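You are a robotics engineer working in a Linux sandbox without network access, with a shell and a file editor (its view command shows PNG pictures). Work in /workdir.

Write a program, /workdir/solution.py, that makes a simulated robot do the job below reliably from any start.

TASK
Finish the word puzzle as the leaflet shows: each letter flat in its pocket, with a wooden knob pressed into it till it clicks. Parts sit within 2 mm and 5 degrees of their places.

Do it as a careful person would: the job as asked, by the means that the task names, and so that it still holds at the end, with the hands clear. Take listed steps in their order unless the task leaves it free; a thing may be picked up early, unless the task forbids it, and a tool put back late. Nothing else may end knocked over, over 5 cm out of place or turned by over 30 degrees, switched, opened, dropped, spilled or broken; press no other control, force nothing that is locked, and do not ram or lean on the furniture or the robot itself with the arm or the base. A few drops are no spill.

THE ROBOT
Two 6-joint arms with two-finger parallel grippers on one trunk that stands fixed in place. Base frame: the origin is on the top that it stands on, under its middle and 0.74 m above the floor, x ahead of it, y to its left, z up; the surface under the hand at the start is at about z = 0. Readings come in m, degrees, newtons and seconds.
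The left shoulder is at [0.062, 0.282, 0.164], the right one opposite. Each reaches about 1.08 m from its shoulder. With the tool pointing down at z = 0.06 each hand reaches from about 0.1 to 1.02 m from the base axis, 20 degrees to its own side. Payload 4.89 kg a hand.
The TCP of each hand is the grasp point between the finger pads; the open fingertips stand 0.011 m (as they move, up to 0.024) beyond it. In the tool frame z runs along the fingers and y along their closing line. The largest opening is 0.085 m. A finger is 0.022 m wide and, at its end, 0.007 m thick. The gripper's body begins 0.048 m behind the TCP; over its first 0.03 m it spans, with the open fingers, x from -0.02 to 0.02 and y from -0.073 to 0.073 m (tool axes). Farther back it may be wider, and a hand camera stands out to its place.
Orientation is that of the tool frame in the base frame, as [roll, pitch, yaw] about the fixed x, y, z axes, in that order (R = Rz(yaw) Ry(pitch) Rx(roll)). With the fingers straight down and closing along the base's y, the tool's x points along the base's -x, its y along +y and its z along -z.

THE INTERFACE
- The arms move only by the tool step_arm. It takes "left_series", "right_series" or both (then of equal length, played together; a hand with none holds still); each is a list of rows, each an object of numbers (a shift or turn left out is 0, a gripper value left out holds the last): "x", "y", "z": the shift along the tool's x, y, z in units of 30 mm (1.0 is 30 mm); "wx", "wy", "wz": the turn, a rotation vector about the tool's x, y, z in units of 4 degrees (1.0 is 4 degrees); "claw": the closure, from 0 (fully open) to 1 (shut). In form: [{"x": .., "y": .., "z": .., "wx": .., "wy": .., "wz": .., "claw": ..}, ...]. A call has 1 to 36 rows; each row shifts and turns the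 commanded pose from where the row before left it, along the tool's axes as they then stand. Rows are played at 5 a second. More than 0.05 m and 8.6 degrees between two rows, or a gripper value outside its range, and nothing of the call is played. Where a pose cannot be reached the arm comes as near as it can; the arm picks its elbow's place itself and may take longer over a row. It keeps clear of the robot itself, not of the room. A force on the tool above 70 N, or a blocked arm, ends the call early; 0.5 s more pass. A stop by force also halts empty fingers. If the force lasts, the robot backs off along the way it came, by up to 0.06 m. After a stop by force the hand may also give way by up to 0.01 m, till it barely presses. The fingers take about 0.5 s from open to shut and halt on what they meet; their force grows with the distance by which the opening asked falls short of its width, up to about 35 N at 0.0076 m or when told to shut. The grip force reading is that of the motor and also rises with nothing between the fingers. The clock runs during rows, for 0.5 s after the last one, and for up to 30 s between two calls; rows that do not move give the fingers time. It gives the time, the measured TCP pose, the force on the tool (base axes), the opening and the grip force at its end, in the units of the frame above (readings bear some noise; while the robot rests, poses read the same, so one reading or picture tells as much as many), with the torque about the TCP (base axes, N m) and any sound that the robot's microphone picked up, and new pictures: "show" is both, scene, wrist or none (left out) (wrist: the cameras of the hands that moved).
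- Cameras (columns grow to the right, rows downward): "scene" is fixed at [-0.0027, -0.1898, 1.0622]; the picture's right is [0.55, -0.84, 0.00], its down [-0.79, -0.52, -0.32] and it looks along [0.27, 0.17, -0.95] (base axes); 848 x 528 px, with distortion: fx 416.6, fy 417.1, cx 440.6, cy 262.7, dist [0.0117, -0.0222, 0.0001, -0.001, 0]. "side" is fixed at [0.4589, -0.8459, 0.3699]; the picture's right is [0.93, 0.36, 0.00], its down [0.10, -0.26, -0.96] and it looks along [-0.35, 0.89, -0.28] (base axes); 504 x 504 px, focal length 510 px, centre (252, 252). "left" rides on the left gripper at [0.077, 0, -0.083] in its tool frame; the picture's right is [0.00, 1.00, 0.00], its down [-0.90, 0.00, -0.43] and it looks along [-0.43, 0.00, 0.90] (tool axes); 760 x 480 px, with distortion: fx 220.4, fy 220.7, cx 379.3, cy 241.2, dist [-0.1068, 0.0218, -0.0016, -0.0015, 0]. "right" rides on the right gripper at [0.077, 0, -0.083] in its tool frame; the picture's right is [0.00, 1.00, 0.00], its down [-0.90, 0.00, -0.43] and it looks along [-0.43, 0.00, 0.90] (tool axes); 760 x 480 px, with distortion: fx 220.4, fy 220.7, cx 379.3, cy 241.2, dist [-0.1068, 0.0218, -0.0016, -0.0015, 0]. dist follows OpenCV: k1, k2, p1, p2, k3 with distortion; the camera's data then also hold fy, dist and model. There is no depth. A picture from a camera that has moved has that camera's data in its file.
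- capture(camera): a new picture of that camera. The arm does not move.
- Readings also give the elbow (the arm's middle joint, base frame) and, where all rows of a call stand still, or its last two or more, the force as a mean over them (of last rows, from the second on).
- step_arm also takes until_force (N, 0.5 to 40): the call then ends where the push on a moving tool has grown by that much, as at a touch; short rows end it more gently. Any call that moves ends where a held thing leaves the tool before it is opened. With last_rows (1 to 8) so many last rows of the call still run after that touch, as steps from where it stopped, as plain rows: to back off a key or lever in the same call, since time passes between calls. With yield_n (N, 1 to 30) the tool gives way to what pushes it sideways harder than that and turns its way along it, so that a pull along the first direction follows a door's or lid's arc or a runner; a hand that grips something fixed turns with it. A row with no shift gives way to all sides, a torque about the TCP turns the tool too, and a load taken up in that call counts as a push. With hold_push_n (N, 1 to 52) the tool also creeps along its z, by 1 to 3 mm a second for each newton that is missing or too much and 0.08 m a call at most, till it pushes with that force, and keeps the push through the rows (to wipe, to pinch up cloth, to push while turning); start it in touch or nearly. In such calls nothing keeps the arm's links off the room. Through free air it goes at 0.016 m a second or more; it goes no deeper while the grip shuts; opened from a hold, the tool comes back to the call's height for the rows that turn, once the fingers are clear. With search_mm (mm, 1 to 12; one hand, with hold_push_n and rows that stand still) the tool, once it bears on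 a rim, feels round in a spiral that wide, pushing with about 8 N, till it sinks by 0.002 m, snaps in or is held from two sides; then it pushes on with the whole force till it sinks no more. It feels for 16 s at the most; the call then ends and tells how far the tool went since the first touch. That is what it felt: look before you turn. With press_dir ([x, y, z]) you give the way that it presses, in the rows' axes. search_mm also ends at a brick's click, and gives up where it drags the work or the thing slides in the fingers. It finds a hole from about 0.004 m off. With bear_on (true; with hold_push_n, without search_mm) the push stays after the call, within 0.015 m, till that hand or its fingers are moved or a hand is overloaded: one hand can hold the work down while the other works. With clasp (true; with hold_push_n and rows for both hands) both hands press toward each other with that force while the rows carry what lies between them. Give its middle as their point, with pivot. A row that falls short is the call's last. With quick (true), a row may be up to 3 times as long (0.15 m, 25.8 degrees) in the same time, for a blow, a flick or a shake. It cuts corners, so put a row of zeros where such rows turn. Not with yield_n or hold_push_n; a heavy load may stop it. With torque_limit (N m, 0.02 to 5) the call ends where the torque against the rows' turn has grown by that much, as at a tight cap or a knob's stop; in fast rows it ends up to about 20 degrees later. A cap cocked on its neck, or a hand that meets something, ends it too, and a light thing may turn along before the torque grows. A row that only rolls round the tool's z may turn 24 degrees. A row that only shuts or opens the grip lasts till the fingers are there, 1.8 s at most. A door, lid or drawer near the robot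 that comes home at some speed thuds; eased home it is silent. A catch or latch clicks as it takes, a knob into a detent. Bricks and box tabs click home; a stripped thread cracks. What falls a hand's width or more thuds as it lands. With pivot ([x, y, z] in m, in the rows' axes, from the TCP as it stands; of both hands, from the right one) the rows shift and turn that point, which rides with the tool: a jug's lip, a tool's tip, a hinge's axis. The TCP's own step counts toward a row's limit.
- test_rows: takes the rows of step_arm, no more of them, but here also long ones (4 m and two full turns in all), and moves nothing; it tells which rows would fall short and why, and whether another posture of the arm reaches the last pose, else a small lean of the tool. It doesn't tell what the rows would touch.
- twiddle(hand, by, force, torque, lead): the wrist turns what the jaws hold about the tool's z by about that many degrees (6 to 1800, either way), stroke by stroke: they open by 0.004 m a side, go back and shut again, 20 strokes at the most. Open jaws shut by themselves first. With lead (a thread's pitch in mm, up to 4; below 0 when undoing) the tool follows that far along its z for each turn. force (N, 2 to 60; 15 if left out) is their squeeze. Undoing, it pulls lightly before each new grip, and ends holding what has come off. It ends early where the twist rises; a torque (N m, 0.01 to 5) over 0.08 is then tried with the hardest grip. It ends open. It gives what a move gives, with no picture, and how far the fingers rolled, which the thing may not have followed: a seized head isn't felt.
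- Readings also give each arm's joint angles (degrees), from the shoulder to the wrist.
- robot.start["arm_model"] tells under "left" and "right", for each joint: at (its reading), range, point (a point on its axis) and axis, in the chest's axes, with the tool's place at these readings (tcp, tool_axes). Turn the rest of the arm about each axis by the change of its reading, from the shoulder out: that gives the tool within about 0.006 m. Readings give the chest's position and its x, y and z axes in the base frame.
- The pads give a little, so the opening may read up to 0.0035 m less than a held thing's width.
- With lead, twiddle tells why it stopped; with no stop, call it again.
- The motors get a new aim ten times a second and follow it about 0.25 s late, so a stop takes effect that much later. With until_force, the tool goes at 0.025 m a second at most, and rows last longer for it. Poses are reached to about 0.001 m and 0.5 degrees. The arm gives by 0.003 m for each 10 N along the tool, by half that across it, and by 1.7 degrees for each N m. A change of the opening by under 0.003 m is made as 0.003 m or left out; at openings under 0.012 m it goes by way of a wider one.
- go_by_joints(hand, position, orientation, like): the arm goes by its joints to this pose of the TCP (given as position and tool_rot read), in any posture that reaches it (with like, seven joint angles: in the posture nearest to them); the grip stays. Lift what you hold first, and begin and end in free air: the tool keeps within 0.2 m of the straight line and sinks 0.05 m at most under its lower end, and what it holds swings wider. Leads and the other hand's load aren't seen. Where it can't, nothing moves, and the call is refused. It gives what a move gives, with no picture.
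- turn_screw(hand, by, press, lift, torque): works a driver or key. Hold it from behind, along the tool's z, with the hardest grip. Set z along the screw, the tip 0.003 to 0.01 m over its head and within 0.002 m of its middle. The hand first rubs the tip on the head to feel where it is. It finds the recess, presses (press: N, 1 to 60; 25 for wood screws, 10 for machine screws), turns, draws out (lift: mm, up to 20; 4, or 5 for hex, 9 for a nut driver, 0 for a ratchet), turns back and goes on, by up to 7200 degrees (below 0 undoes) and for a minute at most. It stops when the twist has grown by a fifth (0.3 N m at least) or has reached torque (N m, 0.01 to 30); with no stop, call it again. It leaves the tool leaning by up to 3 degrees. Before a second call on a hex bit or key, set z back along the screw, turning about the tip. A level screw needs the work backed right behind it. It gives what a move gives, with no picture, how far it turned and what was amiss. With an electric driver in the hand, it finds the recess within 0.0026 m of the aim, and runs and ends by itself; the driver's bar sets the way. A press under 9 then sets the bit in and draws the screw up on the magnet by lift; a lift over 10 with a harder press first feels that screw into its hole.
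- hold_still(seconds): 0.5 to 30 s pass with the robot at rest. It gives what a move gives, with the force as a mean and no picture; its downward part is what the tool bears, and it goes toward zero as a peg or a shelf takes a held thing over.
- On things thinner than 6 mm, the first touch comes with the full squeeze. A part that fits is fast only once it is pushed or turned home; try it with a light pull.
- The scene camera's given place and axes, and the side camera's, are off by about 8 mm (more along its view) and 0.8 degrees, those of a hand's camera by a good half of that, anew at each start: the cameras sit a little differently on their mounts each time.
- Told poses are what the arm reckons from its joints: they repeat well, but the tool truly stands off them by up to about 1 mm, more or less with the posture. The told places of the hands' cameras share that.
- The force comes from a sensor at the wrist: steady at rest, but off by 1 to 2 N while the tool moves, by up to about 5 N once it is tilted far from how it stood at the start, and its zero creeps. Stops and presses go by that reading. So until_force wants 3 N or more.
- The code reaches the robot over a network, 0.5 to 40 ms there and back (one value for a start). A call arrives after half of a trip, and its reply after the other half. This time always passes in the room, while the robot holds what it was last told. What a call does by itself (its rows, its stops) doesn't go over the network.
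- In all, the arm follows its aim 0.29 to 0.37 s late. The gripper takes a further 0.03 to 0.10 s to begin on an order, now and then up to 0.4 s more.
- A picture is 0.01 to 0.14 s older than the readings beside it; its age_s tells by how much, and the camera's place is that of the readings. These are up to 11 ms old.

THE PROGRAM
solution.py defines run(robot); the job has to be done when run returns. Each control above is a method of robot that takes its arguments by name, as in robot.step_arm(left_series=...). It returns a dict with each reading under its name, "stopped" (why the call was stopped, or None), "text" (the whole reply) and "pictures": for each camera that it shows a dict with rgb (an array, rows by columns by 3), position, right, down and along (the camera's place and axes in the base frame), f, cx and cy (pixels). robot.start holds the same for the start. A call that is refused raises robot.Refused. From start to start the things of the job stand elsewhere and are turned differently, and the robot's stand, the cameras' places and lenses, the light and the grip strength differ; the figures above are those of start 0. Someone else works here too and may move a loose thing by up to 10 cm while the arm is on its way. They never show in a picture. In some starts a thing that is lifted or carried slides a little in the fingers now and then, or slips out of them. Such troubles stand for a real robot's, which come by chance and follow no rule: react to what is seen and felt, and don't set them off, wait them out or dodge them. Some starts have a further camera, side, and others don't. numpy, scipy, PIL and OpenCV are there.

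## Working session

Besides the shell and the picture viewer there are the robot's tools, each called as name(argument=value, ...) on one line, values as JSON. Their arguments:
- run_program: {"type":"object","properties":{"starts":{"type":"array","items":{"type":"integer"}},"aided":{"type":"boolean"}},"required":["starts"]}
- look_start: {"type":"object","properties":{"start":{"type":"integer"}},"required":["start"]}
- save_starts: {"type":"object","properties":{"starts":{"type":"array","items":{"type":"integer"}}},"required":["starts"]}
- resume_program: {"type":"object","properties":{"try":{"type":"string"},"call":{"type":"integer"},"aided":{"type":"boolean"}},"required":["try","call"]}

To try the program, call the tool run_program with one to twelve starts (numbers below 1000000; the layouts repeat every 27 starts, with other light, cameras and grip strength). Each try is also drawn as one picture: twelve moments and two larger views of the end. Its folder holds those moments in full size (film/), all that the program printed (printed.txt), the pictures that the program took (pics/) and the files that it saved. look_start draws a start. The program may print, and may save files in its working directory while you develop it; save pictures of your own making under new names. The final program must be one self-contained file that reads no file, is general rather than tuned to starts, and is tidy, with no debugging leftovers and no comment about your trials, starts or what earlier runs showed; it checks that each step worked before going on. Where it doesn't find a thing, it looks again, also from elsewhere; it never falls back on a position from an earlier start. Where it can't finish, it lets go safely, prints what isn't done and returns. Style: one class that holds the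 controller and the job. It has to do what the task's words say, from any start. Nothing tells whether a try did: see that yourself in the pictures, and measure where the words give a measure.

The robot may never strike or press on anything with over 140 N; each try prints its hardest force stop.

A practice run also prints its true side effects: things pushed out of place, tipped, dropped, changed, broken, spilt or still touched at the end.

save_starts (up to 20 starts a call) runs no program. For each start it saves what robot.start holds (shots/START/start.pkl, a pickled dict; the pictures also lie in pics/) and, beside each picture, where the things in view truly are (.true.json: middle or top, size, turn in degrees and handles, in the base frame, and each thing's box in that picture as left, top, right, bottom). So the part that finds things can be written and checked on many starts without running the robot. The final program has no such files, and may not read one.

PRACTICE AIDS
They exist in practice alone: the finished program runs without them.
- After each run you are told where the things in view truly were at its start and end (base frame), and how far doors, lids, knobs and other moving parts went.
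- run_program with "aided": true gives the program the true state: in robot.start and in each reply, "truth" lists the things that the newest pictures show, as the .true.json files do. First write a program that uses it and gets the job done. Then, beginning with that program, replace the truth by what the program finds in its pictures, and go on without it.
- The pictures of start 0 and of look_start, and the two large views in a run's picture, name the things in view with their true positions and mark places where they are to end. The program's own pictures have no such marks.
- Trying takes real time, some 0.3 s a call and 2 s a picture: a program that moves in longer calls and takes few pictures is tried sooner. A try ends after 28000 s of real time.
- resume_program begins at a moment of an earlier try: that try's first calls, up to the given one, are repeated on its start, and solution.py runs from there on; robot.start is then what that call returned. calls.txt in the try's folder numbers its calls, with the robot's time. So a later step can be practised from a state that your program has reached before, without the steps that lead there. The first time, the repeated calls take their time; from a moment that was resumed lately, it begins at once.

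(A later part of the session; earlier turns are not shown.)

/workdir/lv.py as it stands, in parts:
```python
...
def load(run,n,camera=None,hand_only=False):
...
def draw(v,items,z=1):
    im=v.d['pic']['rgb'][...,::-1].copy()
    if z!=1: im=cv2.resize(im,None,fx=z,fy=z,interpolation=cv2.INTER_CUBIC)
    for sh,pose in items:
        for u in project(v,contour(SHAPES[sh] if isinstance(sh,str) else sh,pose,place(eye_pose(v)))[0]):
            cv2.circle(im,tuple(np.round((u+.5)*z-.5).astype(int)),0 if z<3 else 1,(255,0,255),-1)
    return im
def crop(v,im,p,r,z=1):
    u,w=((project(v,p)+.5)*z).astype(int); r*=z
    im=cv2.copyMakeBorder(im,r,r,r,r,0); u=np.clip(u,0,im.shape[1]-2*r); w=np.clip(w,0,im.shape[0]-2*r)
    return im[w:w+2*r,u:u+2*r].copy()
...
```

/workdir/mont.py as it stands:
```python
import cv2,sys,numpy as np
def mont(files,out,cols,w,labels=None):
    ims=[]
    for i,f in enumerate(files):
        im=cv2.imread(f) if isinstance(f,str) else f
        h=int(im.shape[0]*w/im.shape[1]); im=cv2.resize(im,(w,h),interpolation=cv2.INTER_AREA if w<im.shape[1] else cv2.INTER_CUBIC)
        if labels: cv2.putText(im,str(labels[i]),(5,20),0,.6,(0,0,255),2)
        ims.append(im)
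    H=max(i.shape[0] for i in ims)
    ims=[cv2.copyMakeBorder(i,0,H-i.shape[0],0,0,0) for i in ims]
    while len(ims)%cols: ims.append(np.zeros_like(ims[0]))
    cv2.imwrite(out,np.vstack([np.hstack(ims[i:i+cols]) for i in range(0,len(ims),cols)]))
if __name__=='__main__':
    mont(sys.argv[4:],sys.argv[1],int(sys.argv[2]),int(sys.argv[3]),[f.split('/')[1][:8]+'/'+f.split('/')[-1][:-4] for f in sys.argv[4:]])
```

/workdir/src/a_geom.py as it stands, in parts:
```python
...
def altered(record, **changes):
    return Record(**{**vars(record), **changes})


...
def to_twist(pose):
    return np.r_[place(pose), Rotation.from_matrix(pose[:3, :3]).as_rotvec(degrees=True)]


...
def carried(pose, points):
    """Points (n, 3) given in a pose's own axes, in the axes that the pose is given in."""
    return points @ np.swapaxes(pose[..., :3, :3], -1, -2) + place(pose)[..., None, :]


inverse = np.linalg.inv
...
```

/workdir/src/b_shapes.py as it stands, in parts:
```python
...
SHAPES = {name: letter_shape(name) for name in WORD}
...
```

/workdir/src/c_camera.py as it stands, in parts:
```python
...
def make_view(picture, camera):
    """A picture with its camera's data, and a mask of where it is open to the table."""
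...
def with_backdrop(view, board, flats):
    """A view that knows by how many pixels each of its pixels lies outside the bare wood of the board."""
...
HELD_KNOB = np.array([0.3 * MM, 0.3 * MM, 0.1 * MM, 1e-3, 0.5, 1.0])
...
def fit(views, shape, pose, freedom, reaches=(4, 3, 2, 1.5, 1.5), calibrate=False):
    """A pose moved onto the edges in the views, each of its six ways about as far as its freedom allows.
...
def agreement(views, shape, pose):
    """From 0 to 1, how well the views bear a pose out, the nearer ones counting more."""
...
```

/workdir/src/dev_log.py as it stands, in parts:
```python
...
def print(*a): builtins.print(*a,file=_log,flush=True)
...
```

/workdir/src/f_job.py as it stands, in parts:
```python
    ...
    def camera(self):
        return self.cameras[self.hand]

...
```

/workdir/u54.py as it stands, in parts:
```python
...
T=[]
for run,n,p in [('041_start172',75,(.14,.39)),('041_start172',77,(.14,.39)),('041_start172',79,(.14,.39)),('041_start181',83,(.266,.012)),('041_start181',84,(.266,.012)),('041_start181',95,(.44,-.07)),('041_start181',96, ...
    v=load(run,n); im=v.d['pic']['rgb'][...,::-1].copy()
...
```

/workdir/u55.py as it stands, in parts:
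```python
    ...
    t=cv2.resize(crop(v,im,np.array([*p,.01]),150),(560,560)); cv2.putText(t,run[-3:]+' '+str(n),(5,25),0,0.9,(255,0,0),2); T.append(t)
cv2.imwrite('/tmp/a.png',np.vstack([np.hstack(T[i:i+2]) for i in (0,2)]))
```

```bash
cd /workdir && cat > u56.py <<'EOF'
from lv import *
T=[]
for run,n in [('041_start181',83),('041_start173',119)]:
    v=load(run,n,hand_only=True); d=v.d; held=d['held']
    views=[with_backdrop(v,v.camera.board,[f for f in d['flats'].values()])]
    shape=altered(SHAPES['knob'],lifted=True); p0=d['tool']@held.pose
    near=fit(views,shape,p0,HELD_KNOB,(3,2,1.5,1.5)); far=fit(views,shape,p0,6*HELD_KNOB,(8,6,4,3,2,1.5,1.5))
    for nm,p in (('raw',None),('start',p0),('near',near),('far',far)):
        z=8; im=draw(v,[] if p is None else [(shape,p)],z)
        t=cv2.resize(crop(v,im,carried(p0,np.array([[.009,0,0]]))[0],45,z),(460,460),interpolation=cv2.INTER_AREA)
        s='' if p is None else '%.2f'%agreement(views,shape,p)
        cv2.putText(t,f'{run[-3:]} {nm} {s}',(5,25),0,0.8,(255,0,0),2); T.append(t)
        if p is not None: print(nm,s,to_twist(inverse(p0)@p)*[1e3,1e3,1e3,1,1,1])
cv2.imwrite('/tmp/a.png',np.vstack([np.hstack(T[i:i+4]) for i in (0,4)]))
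EOF
python u56.py; sed -n 95,250p src/c_camera.py
```

```text
start 0.82 [ 0.  0.  0.  0. -0.  0.]
near 0.80 [-0.03 -0.23 -0.02 -0.    0.27 -0.49]
far 0.94 [ 0.1  -1.59 -0.41  0.02  3.69  1.02]
start 0.73 [ 0.  0. -0. -0. -0.  0.]
near 0.75 [ 0.13  0.08 -0.02 -0.    0.22  0.41]
far 0.84 [ 1.    0.59 -0.52  0.    6.38  0.81]


def layers(view, colour):
    """How like a colour each pixel is, and an image that is higher on things of that colour than round them.

    Of a letter only the bright top face counts, without its walls and its hole.
    """
    if colour not in view.layers:
        (a, b), toward, beyond, aside = COLOURS[colour]
        share, off = cv2.split(cv2.transform(view.tint - view.camera.white.astype(np.float32),
                                             np.array([[a, b], [b, -a]]) / (a * a + b * b)))
        off = np.abs(cv2.GaussianBlur(off, (0, 0), 1.2))
        field = like = ramp(share, *toward) * (1 - ramp(share, *beyond)) * (1 - ramp(off, *aside))
        shade = cv2.dilate(view.light - 3 * (like < 0.8), np.ones((9, 9) if colour in WORD else (21, 21))) - view.light
        if colour in WORD:
            field = like = like * ramp(shade, 0.9, 0.3)
        if colour == "wood":
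            like = like * ramp(shade, 1.3, 0.8)
            field = ramp(share, *toward) * (1 - ramp(off, 0.8, 1.5)) + view.light
        view.layers[colour] = like, field - view.light * (colour == "brown")
    return view.layers[colour]


# ---------------------------------------------------------------- finding and fitting things

SOFT_SLOPE = {"wood": 30.0}


def evidence(views, measure, points):
    """The mean over views of measure(view, pixels) on a level grid, the nearer and steeper views counting more."""
    total, weights = 0.0, 1e-6
    for view in views:
        pixels, sight = project(view, points), place(eye_pose(view)) - points
        weight = (sample(view.open, pixels) * (sight[..., 2] / dot(sight, sight)) ** 3)[..., None]
        total, weights = total + weight * measure(view, pixels), weights + weight
    return np.float32(total / weights)


def saturated_slope(values, step, soft):
    slope = np.dstack(np.gradient(cv2.GaussianBlur(values, (0, 0), 0.6), step))
    return slope / (length(slope)[..., None] + soft)


def peaks(scores, spacing, least, count):
    """Indices of the highest cells of a grid that top all those within a spacing."""
    window = np.ones((2 * int(spacing) + 1,) * 2)
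    cells = np.argwhere((scores >= cv2.dilate(scores, window)) & (scores > least))
    return sorted(map(tuple, cells), key=lambda cell: -scores[cell])[:count]


def edges(view, shape, pose, reach):
    """For the contour points that a view shows: how far out the nearest edge lies, and how clear it is.

    The edges of the board's wood are not taken for a knob's, and against that wood a knob may be lighter or darker.
    """
    eye = place(eye_pose(view))
    points, normals = contour(shape, pose, eye)
    pixel = length(points - eye) / view.focal[0]
    spacing = np.maximum(reach, 1.5 * pixel)[:, None] / 8
    steps = np.arange(-10, 11)
    across = points[:, None] + (spacing * steps)[..., None] * normals[:, None]
    pixels = project(view, across)
    profile = sample(layers(view, shape.colour)[1], pixels, cv2.INTER_CUBIC)
    slope = (profile[:, :-4] + profile[:, 1:-3] - profile[:, 3:-1] - profile[:, 4:]) / (6 * spacing)
    usable = np.ones(slope.shape, bool)
    if shape.loops is None:
        gap = sample(view.backdrop, pixels)
        inward, gap = (gap[:, :-4] - gap[:, 4:]) * pixel[:, None] > 1.2 * spacing, gap[:, 2:-2]
        usable = (np.abs(gap) > 3.3) | inward
        slope = cv2.GaussianBlur(slope * usable, (1, 5), 1.2)
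        slope = np.where(gap < -3.3, np.abs(slope), slope * usable)
    slope, steps = np.maximum(slope, 0), steps[2:-2]
    clear = slope ** 2 / (slope ** 2 + SOFT_SLOPE.get(shape.colour, 60.0) ** 2)
    peak = (clear * (1 - 0.3 * (steps / 8) ** 2)).argmax(1)
    near = slope ** 3 * (np.abs(steps - steps[peak, None]) <= np.maximum(1.3 * pixel[:, None] / spacing, 1))
    offset = dot(near, steps) / (near.sum(1) + 1e-9) * spacing[:, 0]
    shown = (sample(view.open, pixels[:, 7:14]).min(1) > 0.9) & usable[:, 8]
    return Record(points=points[shown], normals=normals[shown], pixel=pixel[shown], offset=offset[shown],
                  clear=clear[np.arange(len(peak)), peak][shown], support=clear[shown, 6:11].max(1), share=shown.mean())


def lever(pose, points, normals):
    """How a twist in a pose's axes moves points along their normals."""
    return np.c_[normals @ pose[:3, :3], np.cross(points - place(pose), normals) @ pose[:3, :3] * np.radians(1)]


FLAT = np.array([0.03, 0.03, 1e-6, 1e-3, 1e-3, 20.0])
LOOSE = np.array([0.01, 0.01, 0.01, 1e-3, 20.0, 30.0])
RESTING = np.array([0.01, 0.01, 0.3 * MM, 1e-3, 1.0, 30.0])
ASKEW = np.array([0.01, 0.01, 0.01, 10.0, 10.0, 10.0])
NEAR_FLAT = np.array([2 * MM, 2 * MM, 1e-6, 1e-3, 1e-3, 2.0])
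NEAR_LYING = np.array([0.7 * MM, 0.7 * MM, 0.05 * MM, 1e-3, 0.2, 3.0])
STANDING = np.array([2 * MM, MM, MM, 1e-3, 2.0, 2.0])
BOARD_PLAY = np.array([0.2 * MM, 0.2 * MM, 1e-6, 1e-3, 1e-3, 0.1])
HELD_LETTER = np.array([MM, MM, 0.1 * MM, 0.5, 0.5, 2.0])
HELD_KNOB = np.array([0.3 * MM, 0.3 * MM, 0.1 * MM, 1e-3, 0.5, 1.0])
MOUNTING = np.array([0.005, 0.005, 0.005, 0.6, 0.6, 0.6])


def fit(views, shape, pose, freedom, reaches=(4, 3, 2, 1.5, 1.5), calibrate=False):
    """A pose moved onto the edges in the views, each of its six ways about as far as its freedom allows.

    With calibrate, the correction of the views' camera is fitted along with it.
    """
    camera, start = views[0].camera, pose
    spread = np.r_[freedom, MOUNTING if calibrate else np.full(6, 1e-9)]
    for reach in reaches:
        moved = np.r_[to_twist(inverse(start) @ pose), to_twist(camera.correction) * calibrate] / spread
        rows, offsets, weights, scales = [], [], [], []
        for view in views:
            seen = edges(view, shape, pose, reach * MM)
            rows.append(np.c_[lever(pose, seen.points, seen.normals), -lever(eye_pose(view), seen.points, seen.normals)])
            offsets.append(seen.offset)
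            weights.append(seen.clear ** 2 / seen.pixel ** 2 * 2)
            scales.append(np.maximum(seen.pixel * 0.7, reach * MM / 4))
        rows, offsets, weights, scales = (np.concatenate(a) for a in (rows, offsets, weights, scales))
        rows, change = rows * spread, np.zeros(12)
        for _ in range(4):
            trust = weights / (1 + ((offsets - rows @ change) / (scales * 2)) ** 2) ** 2
            change = np.linalg.solve((rows.T * trust) @ rows + np.eye(12), (rows.T * trust) @ offsets - moved)
        pose = pose @ from_twist(change[:6] * spread[:6])
        if calibrate:
            camera.correction = camera.correction @ from_twist(change[6:] * spread[6:])
    return pose


def agreement(views, shape, pose):
    """From 0 to 1, how well the views bear a pose out, the nearer ones counting more."""
    score, total = 0.0, 1e-9
    for view in views:
        seen = edges(view, shape, pose, 1.5 * MM)
        if seen.share > (0.08 if shape.lifted else 0.18):
            inside = project(view, seen.points - seen.normals * 2.2 * MM)
            weight = seen.share / seen.pixel.mean() ** 3
            score += weight * (seen.support * sample(layers(view, shape.colour)[0], inside)).mean()
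            total += weight
    return score / total


def find_flat(views, shape, centre, half, step, turn_step=10, side=FACE_UP):
    """The likeliest (agreement, pose) of a flat thing that lies within a half size of a point, with that side up."""
    def measure(view, pixels):
        like, field = (sample(layer, pixels) for layer in layers(view, shape.colour))
        return np.dstack([saturated_slope(field, step, 60.0), like])

    points, angles = plane(centre + shape.top * UP, half, step), np.arange(0, 360, turn_step)
    slope_x, slope_y, like = cv2.split(evidence(views, measure, points))
    loops = [carried(side, loop) for loop in shape.loops]
    rim = sum(length(loop - np.roll(loop, 1, 0)).sum() for loop in loops)
    image = (like - 1) / stencil(loops, 0, step).sum()
    image -= (np.gradient(slope_x, axis=0) + np.gradient(slope_y, axis=1)) * step / rim
    scores = np.array([cv2.filter2D(image, -1, stencil(loops, angle, step), borderType=cv2.BORDER_REPLICATE)
                       for angle in angles])
    poses = [fit(views, shape, frame(points[i, j] - shape.top * UP, angles[scores[:, i, j].argmax()]) @ side, FLAT)
             for i, j in peaks(scores.max(0), 6 * MM / step, -0.4, 3)]
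    return best([(0.0, frame(centre))] + [(agreement(views, shape, pose), pose) for pose in poses])
```

View /tmp/a.png

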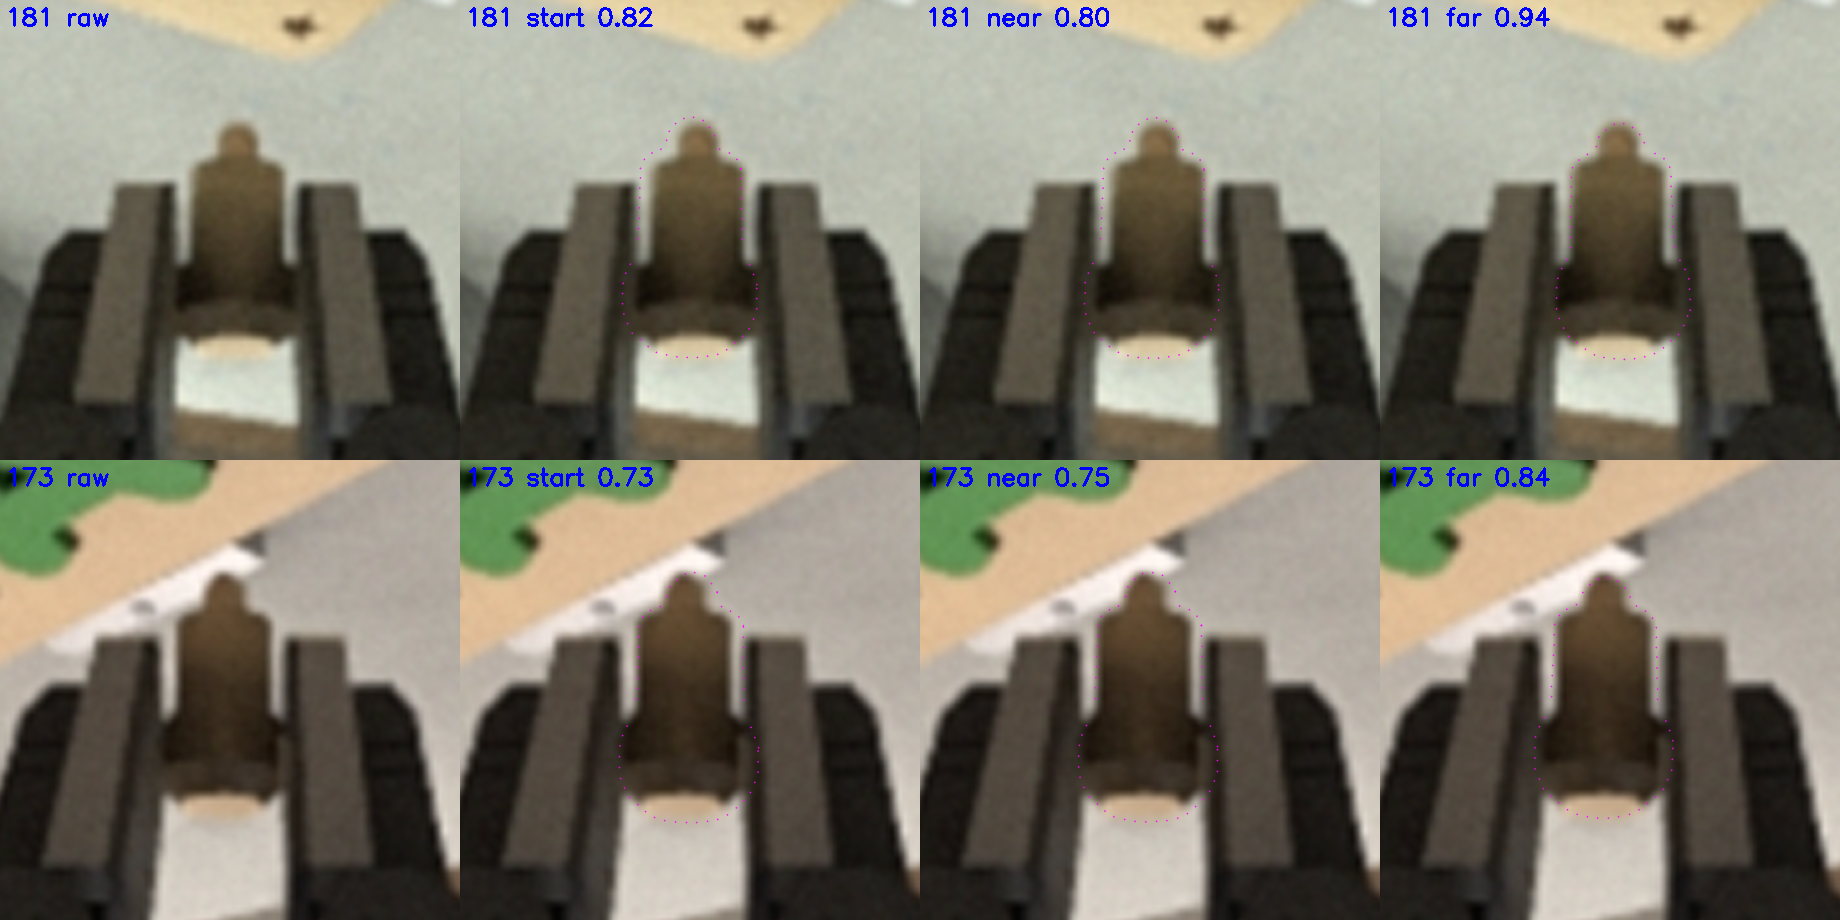

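```bash
cd /workdir && cat > u57.py <<'EOF'
import re,glob,numpy as np
rows=[]
for f in sorted(glob.glob('runs/0[2-4]*/log.txt')):
    if f[5:8]<'020' or f[5:8]=='042': continue
    L=open(f).read().split('\n')
    for i,l in enumerate(L):
        m=re.search(r'<look ([\d.]+)> <look ([\d.]+)>\s+in hand v(\d+) w([\d.]+) \[(.*?)\] knob\((.*?)\)(.*)',l)
        if not m: continue
        j=i+1; n=0; out=''
        while j<len(L) and not L[j].startswith(('inspect','Setback','take','press')):
            n+='lower short' in L[j] and 'stand_in' in L[j]; j+=1
        if j<len(L) and L[j].startswith('Setback'): out=L[j][18:60]
        nxt=next((x for x in L[j:] if x.startswith(('press','take','Setback'))),'')
        rows.append((f[5:-8],int(m[3]),float(m[1]),float(m[2]),np.array(m[5].split(),float),n-1,out,nxt[:5],m[7]))
print(len(rows))
far=[r for r in rows if r[3]-.08>r[2]]
print('far',len(far))
for r in far: print(*r)
print('near low')
for r in rows:
    if r[3]-.08<=r[2] and (r[2]<.5 or r[5]>3 or r[6]): print(*r)
s=np.array([r[2] for r in rows]); print(np.percentile(s,[1,5,10,25,50,75]))
EOF
python u57.py | cut -c1-190
```

```text
432
far 76
020_start10 119 0.77 0.92 [-0.7  0.8 -0.4 -0.   3.8 -0.7] 7 the peg does not find the hole of the Y. Setba  [err [-0.6 -0.6  0.9] tyaw 15.0 tilt 1]
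020_start11 91 0.78 0.89 [ 0.4 -2.  -0.3  0.   2.8 -0.3] 5  press  [err [-0.9 -1.5  0.5] tyaw 13.0 tilt 2]
020_start3 47 0.63 0.72 [-1.  -0.2 -0.1  0.  -2.9  1.7] 1  press  [err [0.1 0.9 1.6] tyaw 135.0 tilt 3]
020_start5 27 0.6 0.9 [-0.3 -0.9 -0.5 -0.   6.5  1.4] 3  press  [err [-0.2 -1.3  0.4] tyaw 30.0 tilt 1]
020_start6 43 0.59 0.75 [ 1.4  1.3 -0.   0.  -0.1  3.8] 6  press  [err [ 1.5 -0.5 -0.4] tyaw -74.0 tilt 1]
020_start6 92 0.71 0.8 [-1.9  1.4  0.1  0.   0.6 -0.5] 7 the peg does not find the hole of the A. Setba  [err [ 1.2 -0.1  1.6] tyaw -75.0 tilt 1]
020_start7 53 0.55 0.66 [-0.4  1.2 -0.  -0.   0.4  0.6] 1  press  [err [-1.   0.7  0.6] tyaw 14.0 tilt 1]
020_start8 150 0.72 0.87 [-0.3  0.5 -0.5  0.   5.8  2. ] 1  press  [err [-1.5  0.7 -0.3] tyaw 15.0 tilt 2]
020_start9 57 0.58 0.75 [ 2.1  0.  -0.3 -0.   4.2  0. ] 3  press  [err [-0.7  1.  -0.2] tyaw -60.0 tilt 1]
022_start12 23 0.62 0.8 [-0.3 -1.4 -0.4  0.   6.1  1.1] 1  press  [err [ 0.1 -1.2 -0.4] tyaw 2.0 tilt 1]
022_start12 62 0.75 0.87 [ 2.7  1.7  0.  -0.   0.7 -4.9] 1  take   [err [-0.  -1.2 -0.8] tyaw -178.0 tilt 4]
022_start12 71 0.25 0.38 [ 1.8  2.  -0.  -0.   1.2  1.1] -1 a part has shifted in the fingers. Setba  [err [ 0.2  3.  -1.5] tyaw -170.0 tilt 17]
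022_start12 207 0.75 0.84 [ 0.1 -0.9 -0.4 -0.   4.5  0.4] 1  press  [err [-0.7 -1.5 -0.5] tyaw 165.0 tilt 1]
022_start13 67 0.71 0.89 [ 0.3  1.8 -0.6 -0.1  6.5 -2.3] 2  press  [err [ 1.5  2.1 -0.8] tyaw -91.0 tilt 1]
022_start17 85 0.58 0.72 [ 2.1  0.6 -0.4 -0.   6.6 -0.3] 3  press  [err [-1.   0.1 -0.3] tyaw -16.0 tilt 1]
022_start18 27 0.69 0.87 [ 0.7 -1.7 -0.3 -0.   3.5 -1.2] 1  press  [err [-1.4 -0.  -0.1] tyaw 172.0 tilt 3]
022_start22 118 0.76 0.88 [ 2.2 -0.1 -0.3  0.   4.5  0.1] 8  press  [err [-1.4  1.1 -0.5] tyaw -165.0 tilt 0]
023_start13 79 0.63 0.95 [ 2.5 -0.1 -0.4  0.   5.3  1.2] 2  press  [err [-0.5  0.1 -0.3] tyaw 15.0 tilt 0]
023_start26 121 0.73 0.86 [ 1.1  2.2 -0.4  0.   2.1 -1.4] 1  take   [err [-2.5  0.6 -0. ] tyaw 43.0 tilt 0]
023_start38 83 0.66 0.86 [-0.2 -2.8 -0.4 -0.   4.9  3.2] 2  press  [err [-0.5 -2.7  0.1] tyaw 13.0 tilt 1]
023_start39 23 0.69 0.89 [ 0.  -2.  -0.4 -0.   3.8 -1.1] 1  press  [err [-0.6 -3.  -0.5] tyaw 2.0 tilt 2]
023_start39 67 0.74 0.92 [ 2.   1.9 -0.1 -0.   3.  -3.2] 1  press  [err [-0.7 -2.5  0.9] tyaw -178.0 tilt 2]
023_start39 103 0.29 0.84 [ 3.   1.1 -0.   0.   2.6 -3.6] 2  press  [err [ 0.7 -0.7 -0.3] tyaw -90.0 tilt 0]
023_start46 43 0.37 0.77 [ 2.1 -0.4  0.2 -0.  -1.  -3.9] 1  press  [err [-0.9 -0.9 -0.7] tyaw -106.0 tilt 2]
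023_start46 79 0.73 0.92 [-0.6 -0.9 -0.4 -0.   4.5  0.9] 3  press  [err [-2.4 -2.4 -0.7] tyaw 52.0 tilt 1]
023_start49 46 0.78 0.93 [ 2.1 -0.5 -0.4 -0.   6.1 -0. ] 1  press  [err [-0.2 -0.7  0.6] tyaw 15.0 tilt 1]
023_start49 91 0.77 0.93 [ 0.1 -0.1 -0.5  0.   5.8  1.1] 1  press  [err [-1.6 -0.4  0.5] tyaw -180.0 tilt 0]
025_start108 74 0.67 0.78 [ 1.7 -0.7  0.   0.   1.  -3.8] 1  take   
025_start108 134 0.54 0.69 [ 1.1 -1.3  0.3 -0.  -3.6 -2. ] -1 the hand was held up on its way down. Setba  
025_start110 51 0.73 0.83 [ 0.7  0.6 -0.3  0.   2.5  3.2] 2  take   
025_start111 38 0.4 0.52 [ 2.9 -6.7  0.3 -0.1 -3.6 20.9] 3  press  
025_start111 78 0.63 0.92 [ 2.4 -1.  -0.3  0.   3.2  1. ] 2  press  
025_start113 47 0.44 0.59 [ 0.4  4.2 -0.6 -0.   4.7 -9.9] 1  press  
025_start117 27 0.68 0.85 [ 2.3  1.8 -0.4 -0.   2.4 -0.1] 1  press  
025_start118 69 0.84 0.92 [-1.   0.4 -0.1  0.   2.   0.3] 1  press  
025_start118 85 0.77 0.91 [ 3.1 -1.5 -0.3 -0.   4.5  1.1] 1  press  
025_start124 41 0.6 0.9 [-0.5  0.9 -0.7 -0.  -0.3  1.5] 1  press  
025_start124 99 0.65 0.89 [ 2.2  1.3 -0.3  0.   4.4 -1.3] 2  press  
026_start125 51 0.85 0.93 [ 0.8 -0.1 -0.4  0.   5.6  1.1] 1  press  
027_start5 55 0.74 0.92 [-0.2 -1.8 -0.4 -0.   2.6  2.6] 2  press  [err [-1.4 -0.8 -0. ] tyaw -17.0 tilt 1]
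027_start5 79 0.63 0.78 [-0.7 -2.1 -0.3  0.  -0.2  2.7] 1  press  [err [-0.7 -1.5  0.8] tyaw -31.0 tilt 1]
027_start5 99 0.71 0.8 [ 0.6  0.1 -0.1 -0.   3.  -2.8] 1  press  [err [ 0.2 -0.1  1.2] tyaw 119.0 tilt 1]
030_start128 27 0.42 0.57 [ 0.5  1.   0.2 -0.  -2.6  0.5] 1  press  
030_start128 70 0.67 0.77 [ 1.1  0.1 -0.1  0.   1.3 -2.7] 1  press  
030_start129 27 0.75 0.87 [ 0.4  0.2 -0.4  0.   5.6 -0.1] 1  press  
030_start129 62 0.63 0.72 [ 0.6 -1.3 -0.1 -0.   0.3 -1.3] 1  press  
030_start130 44 0.53 0.77 [ 1.5  0.5 -0.4 -0.   5.6 -0.2] 1  press  
030_start131 104 0.85 0.96 [-0.7 -1.3 -0.5 -0.   1.3  1.3] 3  press  
030_start134 66 0.56 0.89 [ 2.4  0.9 -0.   0.   0.9 -1.4] 4  take   
038_start138 66 0.67 0.9 [ 2.1 -1.1 -0.3 -0.   5.9  1.9] 2  press  
038_start143 59 0.72 0.97 [-0.2 -1.6 -0.4  0.   4.8  2. ] 1  press  
038_start144 43 0.74 0.88 [ 1.3  2.3 -0.4  0.   4.7 -1.8] 2  press  
038_start146 23 0.55 0.66 [ 2.4 -3.2 -0.6 -0.   4.2  9.8] 2  press  
038_start146 119 0.71 0.95 [ 2.5 -1.  -0.4 -0.   1.9  1.3] 2  take   
038_start147 57 0.52 0.64 [ 0.5  2.   0.1  0.  -1.  -0.3] 1  press  
038_start148 31 0.73 0.89 [ 1.7 -1.5 -0.6 -0.   3.   2.1] 2  press  
038_start148 91 0.8 0.97 [-1.2 -1.8 -0.5  0.   3.5  2.5] 1  press  
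040_start108 97 0.67 0.89 [-0.4 -0.3 -0.5 -0.   5.4  1. ] 1  press  
040_start110 61 0.8 0.95 [ 2.5 -1.1 -0.4 -0.   1.8  0.5] 1  press  
040_start110 93 0.73 0.92 [ 0.2 -0.2 -0.5 -0.   4.9 -0.2] 2  press  
040_start142 71 0.57 0.68 [-1.7  1.5  0.1  0.   1.8 -0. ] 1  press  
040_start146 97 0.82 0.92 [ 2.1 -0.2 -0.4  0.   3.4  0.4] 5  press  
040_start163 48 0.61 0.82 [ 1.1 -0.1  0.3  0.  -1.9 -7.8] 1  press  
040_start164 43 0.66 0.84 [ 2.4 -0.4 -0.3  0.   1.6  0.1] 1  press  
040_start165 65 0.6 0.86 [ 1.7 -1.  -0.3 -0.   5.8  2.2] 1  press  
040_start166 46 0.83 0.91 [-1.4 -2.3 -0.3 -0.   1.3  1.5] 1  press  
040_start169 75 0.53 0.77 [  2.    3.5   0.2  -0.    0.4 -11.3] -1 a part sits badly in the fingers. Setba  
040_start26 52 0.58 0.83 [-4.8  1.5 -0.1 -0.   0.2  2. ] 4  press  
041_start170 39 0.35 0.77 [ 2.6 -1.4 -0.1  0.   3.5 -1.5] -1 the hand was held up on its way down. Setba  
041_start170 68 0.73 0.96 [ 1.4  0.6 -0.3 -0.   5.6  0.4] 2  press  
041_start171 51 0.63 0.92 [ 3.2  0.3 -0.3  0.   6.4  1.4] 1  press  
041_start173 119 0.75 0.84 [ 1.   0.6 -0.5  0.   6.4  0.8] 21 the peg does not find the hole of the Y. Setba  
041_start174 30 0.72 0.86 [ 1.9  1.9 -0.3 -0.   3.8 -0.3] 1  press  
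041_start180 65 0.66 0.97 [ 3.  -0.5 -0.3  0.   3.2  0.2] 2  press  
041_start180 81 0.7 0.88 [-0.1 -0.8 -0.5 -0.   6.   1.4] 2  press  
041_start181 83 0.8 0.94 [ 0.1 -1.6 -0.4  0.   3.7  1. ] 21 the peg does not find the hole of the Y. Setba  
near low
020_start11 23 0.44 0.39 [ 0.8 -0.2  0.  -0.  -0.1 -0.6] 1  press  [err [-0.4 -2.6  0.2] tyaw 76.0 tilt 2]
020_start2 93 0.93 0.94 [ 0.7  0.2  0.   0.  -0.1  0.8] 7 the peg does not find the hole of the Y. Setba  [err [0.6 0.4 1.7] tyaw 0.0 tilt 1]
020_start7 171 0.93 0.94 [ 0.8 -0.1  0.   0.  -0.2 -0.3] -1 the hand was held up on its way down. Setba  [err [0.2 0.2 0.8] tyaw 120.0 tilt 1]
020_start8 39 0.54 0.53 [-0.9 -0.  -0.  -0.   0.2 -0.3] 7 the peg does not find the hole of the L. Setba  [err [-0.5  0.7  0.2] tyaw 60.0 tilt 0]
020_start8 47 0.75 0.7 [-0.4  0.1 -0.  -0.   0.1 -0.5] 5  press  [err [0.2 0.9 0.1] tyaw 105.0 tilt 1]
022_start12 46 0.47 0.53 [-0.3  0.1 -0.   0.   0.   0.3] 3  press  [err [0.5 0.4 0.4] tyaw -15.0 tilt 1]
022_start12 76 0.24 0.26 [ 1.3 -0.1  0.1  0.  -0.2 -0.3] -1 a part has shifted in the fingers. Setba  [err [-1.5  0.1 -1.1] tyaw -125.0 tilt 17]
022_start12 97 0.79 0.68 [-0.2 -0.1 -0.  -0.   0.3 -0.1] 0 the peg does not touch the A where it shou Setba  [err [-0.1  0.3  0.2] tyaw 162.0 tilt 1]
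022_start17 63 0.46 0.42 [-0.1  0.1  0.   0.  -0.1  1. ] 1  press  [err [ 0.8  1.2 -0.1] tyaw -30.0 tilt 1]
022_start20 38 0.7 0.5 [ 0.6 -0.1 -0.   0.  -0.1 -0.1] 5  press  [err [-0.1  0.4 -0. ] tyaw -17.0 tilt 1]
025_start114 43 0.47 0.48 [ 0.4  0.2  0.  -0.  -0.2 -0.2] 1  press  
025_start124 130 0.83 0.9 [-0.8 -0.1 -0.   0.   0.3 -0.1] 4  press  
030_start130 87 0.93 0.94 [ 0.2 -0.1 -0.   0.   0.3 -0.1] 11  press  
038_start140 90 0.36 0.29 [ 0.   0.1  0.   0.  -0.1  0.2] 1  press  
038_start141 43 0.48 0.53 [-0.4 -0.1 -0.   0.  -0.   0.1] 1  press  
040_start110 36 0.83 0.85 [ 0.4 -0.1  0.  -0.   0.1 -1.1] -1 the hand was held up on its way down. Setba  
040_start169 47 0.44 0.47 [-0.4  0.  -0.  -0.   0.   0.1] 5  press  
[0.3631 0.54   0.61   0.7375 0.88   0.95  ]
```

```bash
cd /workdir && sed -n 1,94p src/c_camera.py; sed -n 60,195p src/b_shapes.py
```

```text
# ---------------------------------------------------------------- pictures

# Log ratios red/green and green/blue against the table top; then where the likeness ramps up and down, as shares
# of that colour: from grey toward it, beyond it, and aside from it.
COLOURS = {"P": ((1.05, -0.08), (0.3, 0.65), (2.0, 3.0), (0.25, 0.45)),
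           "L": ((0.17, 1.1), (0.4, 0.7), (2.0, 3.0), (0.15, 0.3)),
           "A": ((-0.58, 0.63), (0.25, 0.65), (2.0, 3.0), (0.3, 0.55)),
           "Y": ((-0.37, -0.65), (0.25, 0.65), (2.0, 3.0), (0.3, 0.55)),
           "wood": ((0.14, 0.21), (0.25, 0.62), (1.7, 2.2), (0.28, 0.52)),
           "brown": ((0.28, 0.2), (0.3, 0.7), (1.6, 2.0), (0.25, 0.45))}
BALL = unit(np.delete(grid([-1, 0, 1], [-1, 0, 1], [-1, 0, 1]), 13, 0))


def ramp(value, start, end):
    return np.clip((value - start) / (end - start), 0, 1)


def make_view(picture, camera):
    """A picture with its camera's data, and a mask of where it is open to the table."""
    red, green, blue = cv2.split(cv2.GaussianBlur(np.log(picture["rgb"].astype(np.float32) + 4), (0, 0), 0.7))
    return Record(told=from_axes(np.array(picture["position"]), unit(picture["right"]), unit(picture["along"])),
                  focal=np.array([picture["f"], picture.get("fy", picture["f"])]), camera=camera, layers={},
                  centre=np.array([picture["cx"], picture["cy"]]), distortion=picture.get("dist", np.zeros(5)),
                  tint=np.dstack([red - green, green - blue]), light=(red + green + blue) / 3,
                  open=np.pad(np.ones_like(red)[2:-2, 2:-2], 2), backdrop=np.full_like(red, 99))


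def cover(view, pieces):
    """A view without what convex pieces, each given by its corners, hide in it."""
    mask, eye = np.ones_like(view.open), eye_pose(view)
    for piece in pieces:
        ahead = piece[unit(piece - place(eye)) @ eye[:3, 2] > 0.3]
        if len(ahead) > 2:
            cv2.fillConvexPoly(mask, cv2.convexHull(project(view, ahead).astype(np.int32)), 0)
    return altered(view, open=view.open * cv2.erode(mask, np.ones((5, 5))))


def with_backdrop(view, board, flats):
    """A view that knows by how many pixels each of its pixels lies outside the bare wood of the board."""
    def outlines(name, pose, level):
        shape = SHAPES[name]
        return [np.int32(8 * project(view, carried(pose, loop + level * shape.top * UP))) for loop in shape.loops]

    wood = cv2.fillPoly(np.zeros(view.open.shape, np.uint8), outlines("board", board, 1.0), 1, shift=3)
    for flat, level in itertools.product(flats, (0.5, 0.75, 1.0)):
        cv2.fillPoly(wood, outlines(flat.name, flat.pose, level), 0, shift=3)
    return altered(view, backdrop=np.clip(signed_distance(wood), -99, 99))


def capsule_pieces(body, some):
    balls = np.linspace(body.a[some], body.b[some], 5, axis=1)[:, :, None] + body.radius[some, None, None, None] * BALL
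    balls[..., 2] = np.maximum(balls[..., 2], 2 * HEAD_RADIUS)
    return list(np.concatenate([balls[:, :-1], balls[:, 1:]], 2).reshape(-1, 2 * len(BALL), 3))


def solid_pieces(body):
    corners = grid([0, 1], [0, 1], [-1, 2])
    return [carried(body.pose, (cell + corners * 2 / 3) * (body.half + body.rounding))
            for cell in grid([-1, -1 / 3, 1 / 3], [-1, -1 / 3, 1 / 3], [-1 / 3])]


def eye_pose(view):
    """Where the camera of a view stood: its told pose, corrected by its calibration."""
    return view.told @ view.camera.correction


def project(view, points):
    """Pixel (column, row) of base-frame points; far outside the picture for those behind the camera."""
    pose = eye_pose(view)
    local = (points - place(pose)) @ pose[:3, :3]
    x, y = np.moveaxis(local[..., :2] / np.maximum(local[..., 2:], 1e-4), -1, 0)
    k1, k2, p1, p2, k3 = view.distortion
    rr = np.minimum(x * x + y * y, 100.0)
    gain = 1 + rr * (k1 + rr * (k2 + rr * k3))
    bent = vec(x * gain + 2 * p1 * x * y + p2 * (rr + 2 * x * x), y * gain + p1 * (rr + 2 * y * y) + 2 * p2 * x * y)
    return np.clip(bent * view.focal + view.centre, -1e4, 1e4).astype(np.float32)


def plane(centre, half, step):
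    """A level grid (nx, ny, 3) about a point."""
    x, y = (np.arange(-round(size / step), round(size / step) + 1) * step for size in np.broadcast_to(half, 2))
    return centre + vec(x[:, None], y, 0)


def table_tint(views, points):
    """The commonest tint over points of the table: the white balance of a camera."""
    seen = [(view, project(view, points)) for view in views]
    tints = np.concatenate([sample(view.tint, pixels)[sample(view.open, pixels) > 0.9] for view, pixels in seen])
    tint = np.median(tints, 0)
    for radius in (0.15, 0.1, 0.06):
        tint = np.median(tints[length(tints - tint) < radius], 0)
    return tint
def stencil(loops, angle, step, margin=0.0):
    """Outlines, turned by an angle and filled, as a grid of that step."""
    size = 2 * int((max(length(loop).max() for loop in loops) + margin) / step) + 5
    canvas = np.zeros((4 * size, 4 * size), np.float32)
    cv2.fillPoly(canvas, [np.round(carried(frame(0.0 * UP, angle), loop)[:, 1::-1] * 4 / step + 2 * size - 0.5)
                          .astype(np.int32) for loop in loops], 1)
    return cv2.resize(canvas, (size, size), interpolation=cv2.INTER_AREA)


def flat_shape(colour, loops, top, wall=0.0, edged=np.s_[:]):
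    """A flat thing: the outlines of its top face, its height, and how far its colour goes down its walls.

    Only the edged outlines are looked for in pictures.
    """
    inside = (cv2.resize(stencil(loops, 0, MM, 0.06), None, fx=3, fy=3) > 0.5).astype(np.uint8)
    return Record(colour=colour, loops=loops, top=top, wall=wall, lifted=False, points=np.concatenate(loops[edged]),
                  along=np.concatenate([unit(np.roll(loop, -1, 0) - np.roll(loop, 1, 0)) for loop in loops[edged]]),
                  distance=signed_distance(inside)[1::3, 1::3] * MM / 3)


def board_shape():
    pockets = [stroke_outline(STROKES[name], POCKET_RADIUS, True)[0][::-1] + place(POCKET[name]) * [1, 1, 0]
               for name in WORD]
    stars = [(corner + 5.5 * heading(np.arange(0, 360, 30))) * MM for corner in grid([-134, 134], [-43, 43], [0])]
    return flat_shape("wood", slab_outline(BOARD_HALF, 12.5 * MM) + pockets + stars, BOARD_TOP, edged=np.s_[:-4])


def letter_shape(name):
    hole = HOLE[name] * [1, 1, 0] + HOLE_RADIUS * heading(np.arange(360, 0, -30))
    return flat_shape(name, stroke_outline(STROKES[name], STROKE_RADIUS) + [hole], LETTER_THICKNESS)


SHAPES = {name: letter_shape(name) for name in WORD}
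SHAPES["knob"] = Record(colour="wood", loops=None, lifted=False)
SHAPES["block"] = flat_shape("brown", slab_outline(BLOCK_HALF[:2], 4 * MM), 2 * BLOCK_HALF[2], 2 * BLOCK_HALF[2])
SHAPES["board"] = board_shape()
SHAPES["base"] = flat_shape("wood", slab_outline(BOARD_HALF, 12.5 * MM), POCKET_FLOOR)
SHAPES["stops"] = flat_shape("grey", [slab_outline(np.array(half) * MM, MM)[0] + vec(*middle, 0) * side * MM
                                      for middle, half in (((0, 62), (35, 6)), ((152, 0), (6, 25)))
                                      for side in (-1, 1)], 9 * MM)


def flat_solid(name, pose):
    shape = SHAPES[name]
    return solid(pose @ frame(shape.top / 2 * UP), [*np.abs(shape.points[:, :2]).max(0), shape.top / 2], shape=shape)


def knob_solids(pose):
    return [solid(pose @ frame(vec(x, 0, 0) * MM), vec(half, 0, 0) * MM, radius * MM)
            for x, half, radius in ((0.5, 0.5, 7.5), (9, 4, 6.2), (19, 2, 3))]


def part(name, pose, rank=1.0):
    """A thing on the table. Its rank is below 1 till it has been seen closely; it is fresh till a hand has worked."""
    return Record(name=name, pose=pose, rank=rank, fresh=False, seated=False)


def solids_of(thing):
    return knob_solids(thing.pose) if thing.name == "knob" else [flat_solid(thing.name, thing.pose)]


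def points_of(name):
    """Points over a thing's surface, in its own axes."""
    if name == "knob":
        return KNOB_POINTS
    return (SHAPES[name].points[::2, None] + [0 * UP, SHAPES[name].top * UP]).reshape(-1, 3)


def middle(thing):
    return carried(thing.pose, points_of(thing.name)).mean(0)


def face_down(thing):
    return thing.name in WORD and thing.pose[2, 2] < 0


def side_of(thing):
    return FACE_DOWN if face_down(thing) else FACE_UP


def hole_of(letter):
    return carried(letter.pose @ side_of(letter), HOLE[letter.name][None])[0]


def stands_in(knob, letter):
    peg = carried(knob.pose, vec([PEG_TIP], 0, 0))[0]
    return dip_of(knob.pose) > 55 and length((peg - hole_of(letter))[:2]) < 9 * MM and not face_down(letter)


def rested(pose, solids):
    """A lying knob, let down on what is under it."""
    poses = frame(place(pose) * [1, 1, 0], yaw(pose), np.arange(-38, 45, 3))
    points = carried(poses, KNOB_POINTS)
    lift = (ground(points, solids, 1.2 * MM) - points[..., 2]).max(1)
    best = np.argmin(lift + 6 * MM * poses[:, 2, 0])
    return shifted(poses[best], lift[best] * UP)


def contour(shape, pose, eye):
    """Points on a thing's contour as seen from an eye, and the outward normals square to the lines of sight.

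    The walls of a lifted thing may be as bright as its top, so the edges over those in view are left out.
    """
    eye = carried(inverse(pose), eye[None])[0]
    if shape.loops is None:
        points, along = knob_contour(eye)
    else:
        facing = dot(np.cross(shape.along, UP), eye - shape.points) > 0
        points = shape.points + (shape.top * (eye[2] > 0) - shape.wall * facing)[:, None] * UP
        along = shape.along * np.sign(eye[2])
        if shape.lifted:
            points, along = points[~facing], along[~facing]
    return carried(pose, points), unit(np.cross(along, eye - points)) @ pose[:3, :3].T


def knob_contour(eye):
    """Points and tangents round the hulls of head, neck and peg, without those that another of them covers."""
    sight = frame(eye, azimuth_of(eye), -np.degrees(np.arcsin(unit(eye)[2])))

    def flattened(points):
        local = (points - eye) @ sight[:3, :3]
        return (local[:, 1:] * length(eye) / MM / -local[:, :1]).astype(np.float32)

    corners = [rings[cv2.convexHull(flattened(rings), returnPoints=False)[:, 0]] for rings in KNOB_RINGS]
    points, along = [], []
    for hull in corners:
        loop = np.r_[hull, hull[:1]]
        run = np.r_[0, np.cumsum(length(np.diff(flattened(loop), axis=0)))]
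        marks = vec(*(np.interp(np.arange(0, run[-1], 1.2), run, column) for column in loop.T))
        free = np.ones(len(marks), bool)
        for other in (flattened(other) for other in corners if other is not hull):
            edges, offsets = np.roll(other, -1, 0) - other, flattened(marks)[:, None] - other
            free &= (dot(offsets[..., ::-1] * [1, -1], unit(edges)) < -0.3).any(1)
        points.append(marks[free])
        along.append(unit(np.roll(marks, -1, 0) - np.roll(marks, 1, 0))[free])
    return np.concatenate(points), np.concatenate(along)
```

```bash
cd /workdir && nproc && free -g | head -2 && cat > u58.py <<'EOF'
# cache in-hand knob pictures
from lv import *
import re,glob,os
out=[]
for f in sorted(glob.glob('runs/0[2-4]*/log.txt')):
    run=f[5:-8]
    if run<'022' or run[:3]=='042': continue
    L=open(f).read().split('\n')
    for i,l in enumerate(L):
        m=re.search(r'in hand v(\d+) w([\d.]+) \[(.*?)\] knob\(',l)
        if not m or not os.path.exists(f'runs/{run}/v_{int(m[1]):03d}.pkl'): continue
        j=i+1; last=None
        while j<len(L) and not L[j].startswith(('inspect','Setback','take','press')):
            j+=1
        d=pickle.load(open(f'runs/{run}/v_{int(m[1]):03d}.pkl','rb'))
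        if d['held'] is None: continue
        out.append(dict(run=run,n=int(m[1]),d=d,log=L[i:j+1]))
pickle.dump(out,open('/tmp/held.pkl','wb')); print(len(out), sum(bool(o['d']['truth']) for o in out))
EOF
python u58.py; cat > u59.py <<'EOF'
from lv import *
H=pickle.load(open('/tmp/held.pkl','rb'))
rng=np.random.default_rng(1); T=[]
for i in rng.choice(len(H),60,replace=False):
    d=H[i]['d']; pic=dict(d['pic']); pic['rgb']=cv2.imdecode(pic['rgb'],1) if pic['rgb'].ndim<3 else pic['rgb']
    v=make_view(pic,d['camera']); p0=d['tool']@d['held'].pose
    T.append(cv2.resize(crop(v,pic['rgb'][...,::-1].copy(),carried(p0,np.array([[.009,0,0]]))[0],28),(168,168),interpolation=cv2.INTER_CUBIC))
cv2.imwrite('/tmp/a.png',np.vstack([np.hstack(T[i:i+10]) for i in range(0,60,10)]))
EOF
python u59.py
```

```text
2
               total        used        free      shared  buff/cache   available
Mem:               3           0           3           0           0           3
381 112
```

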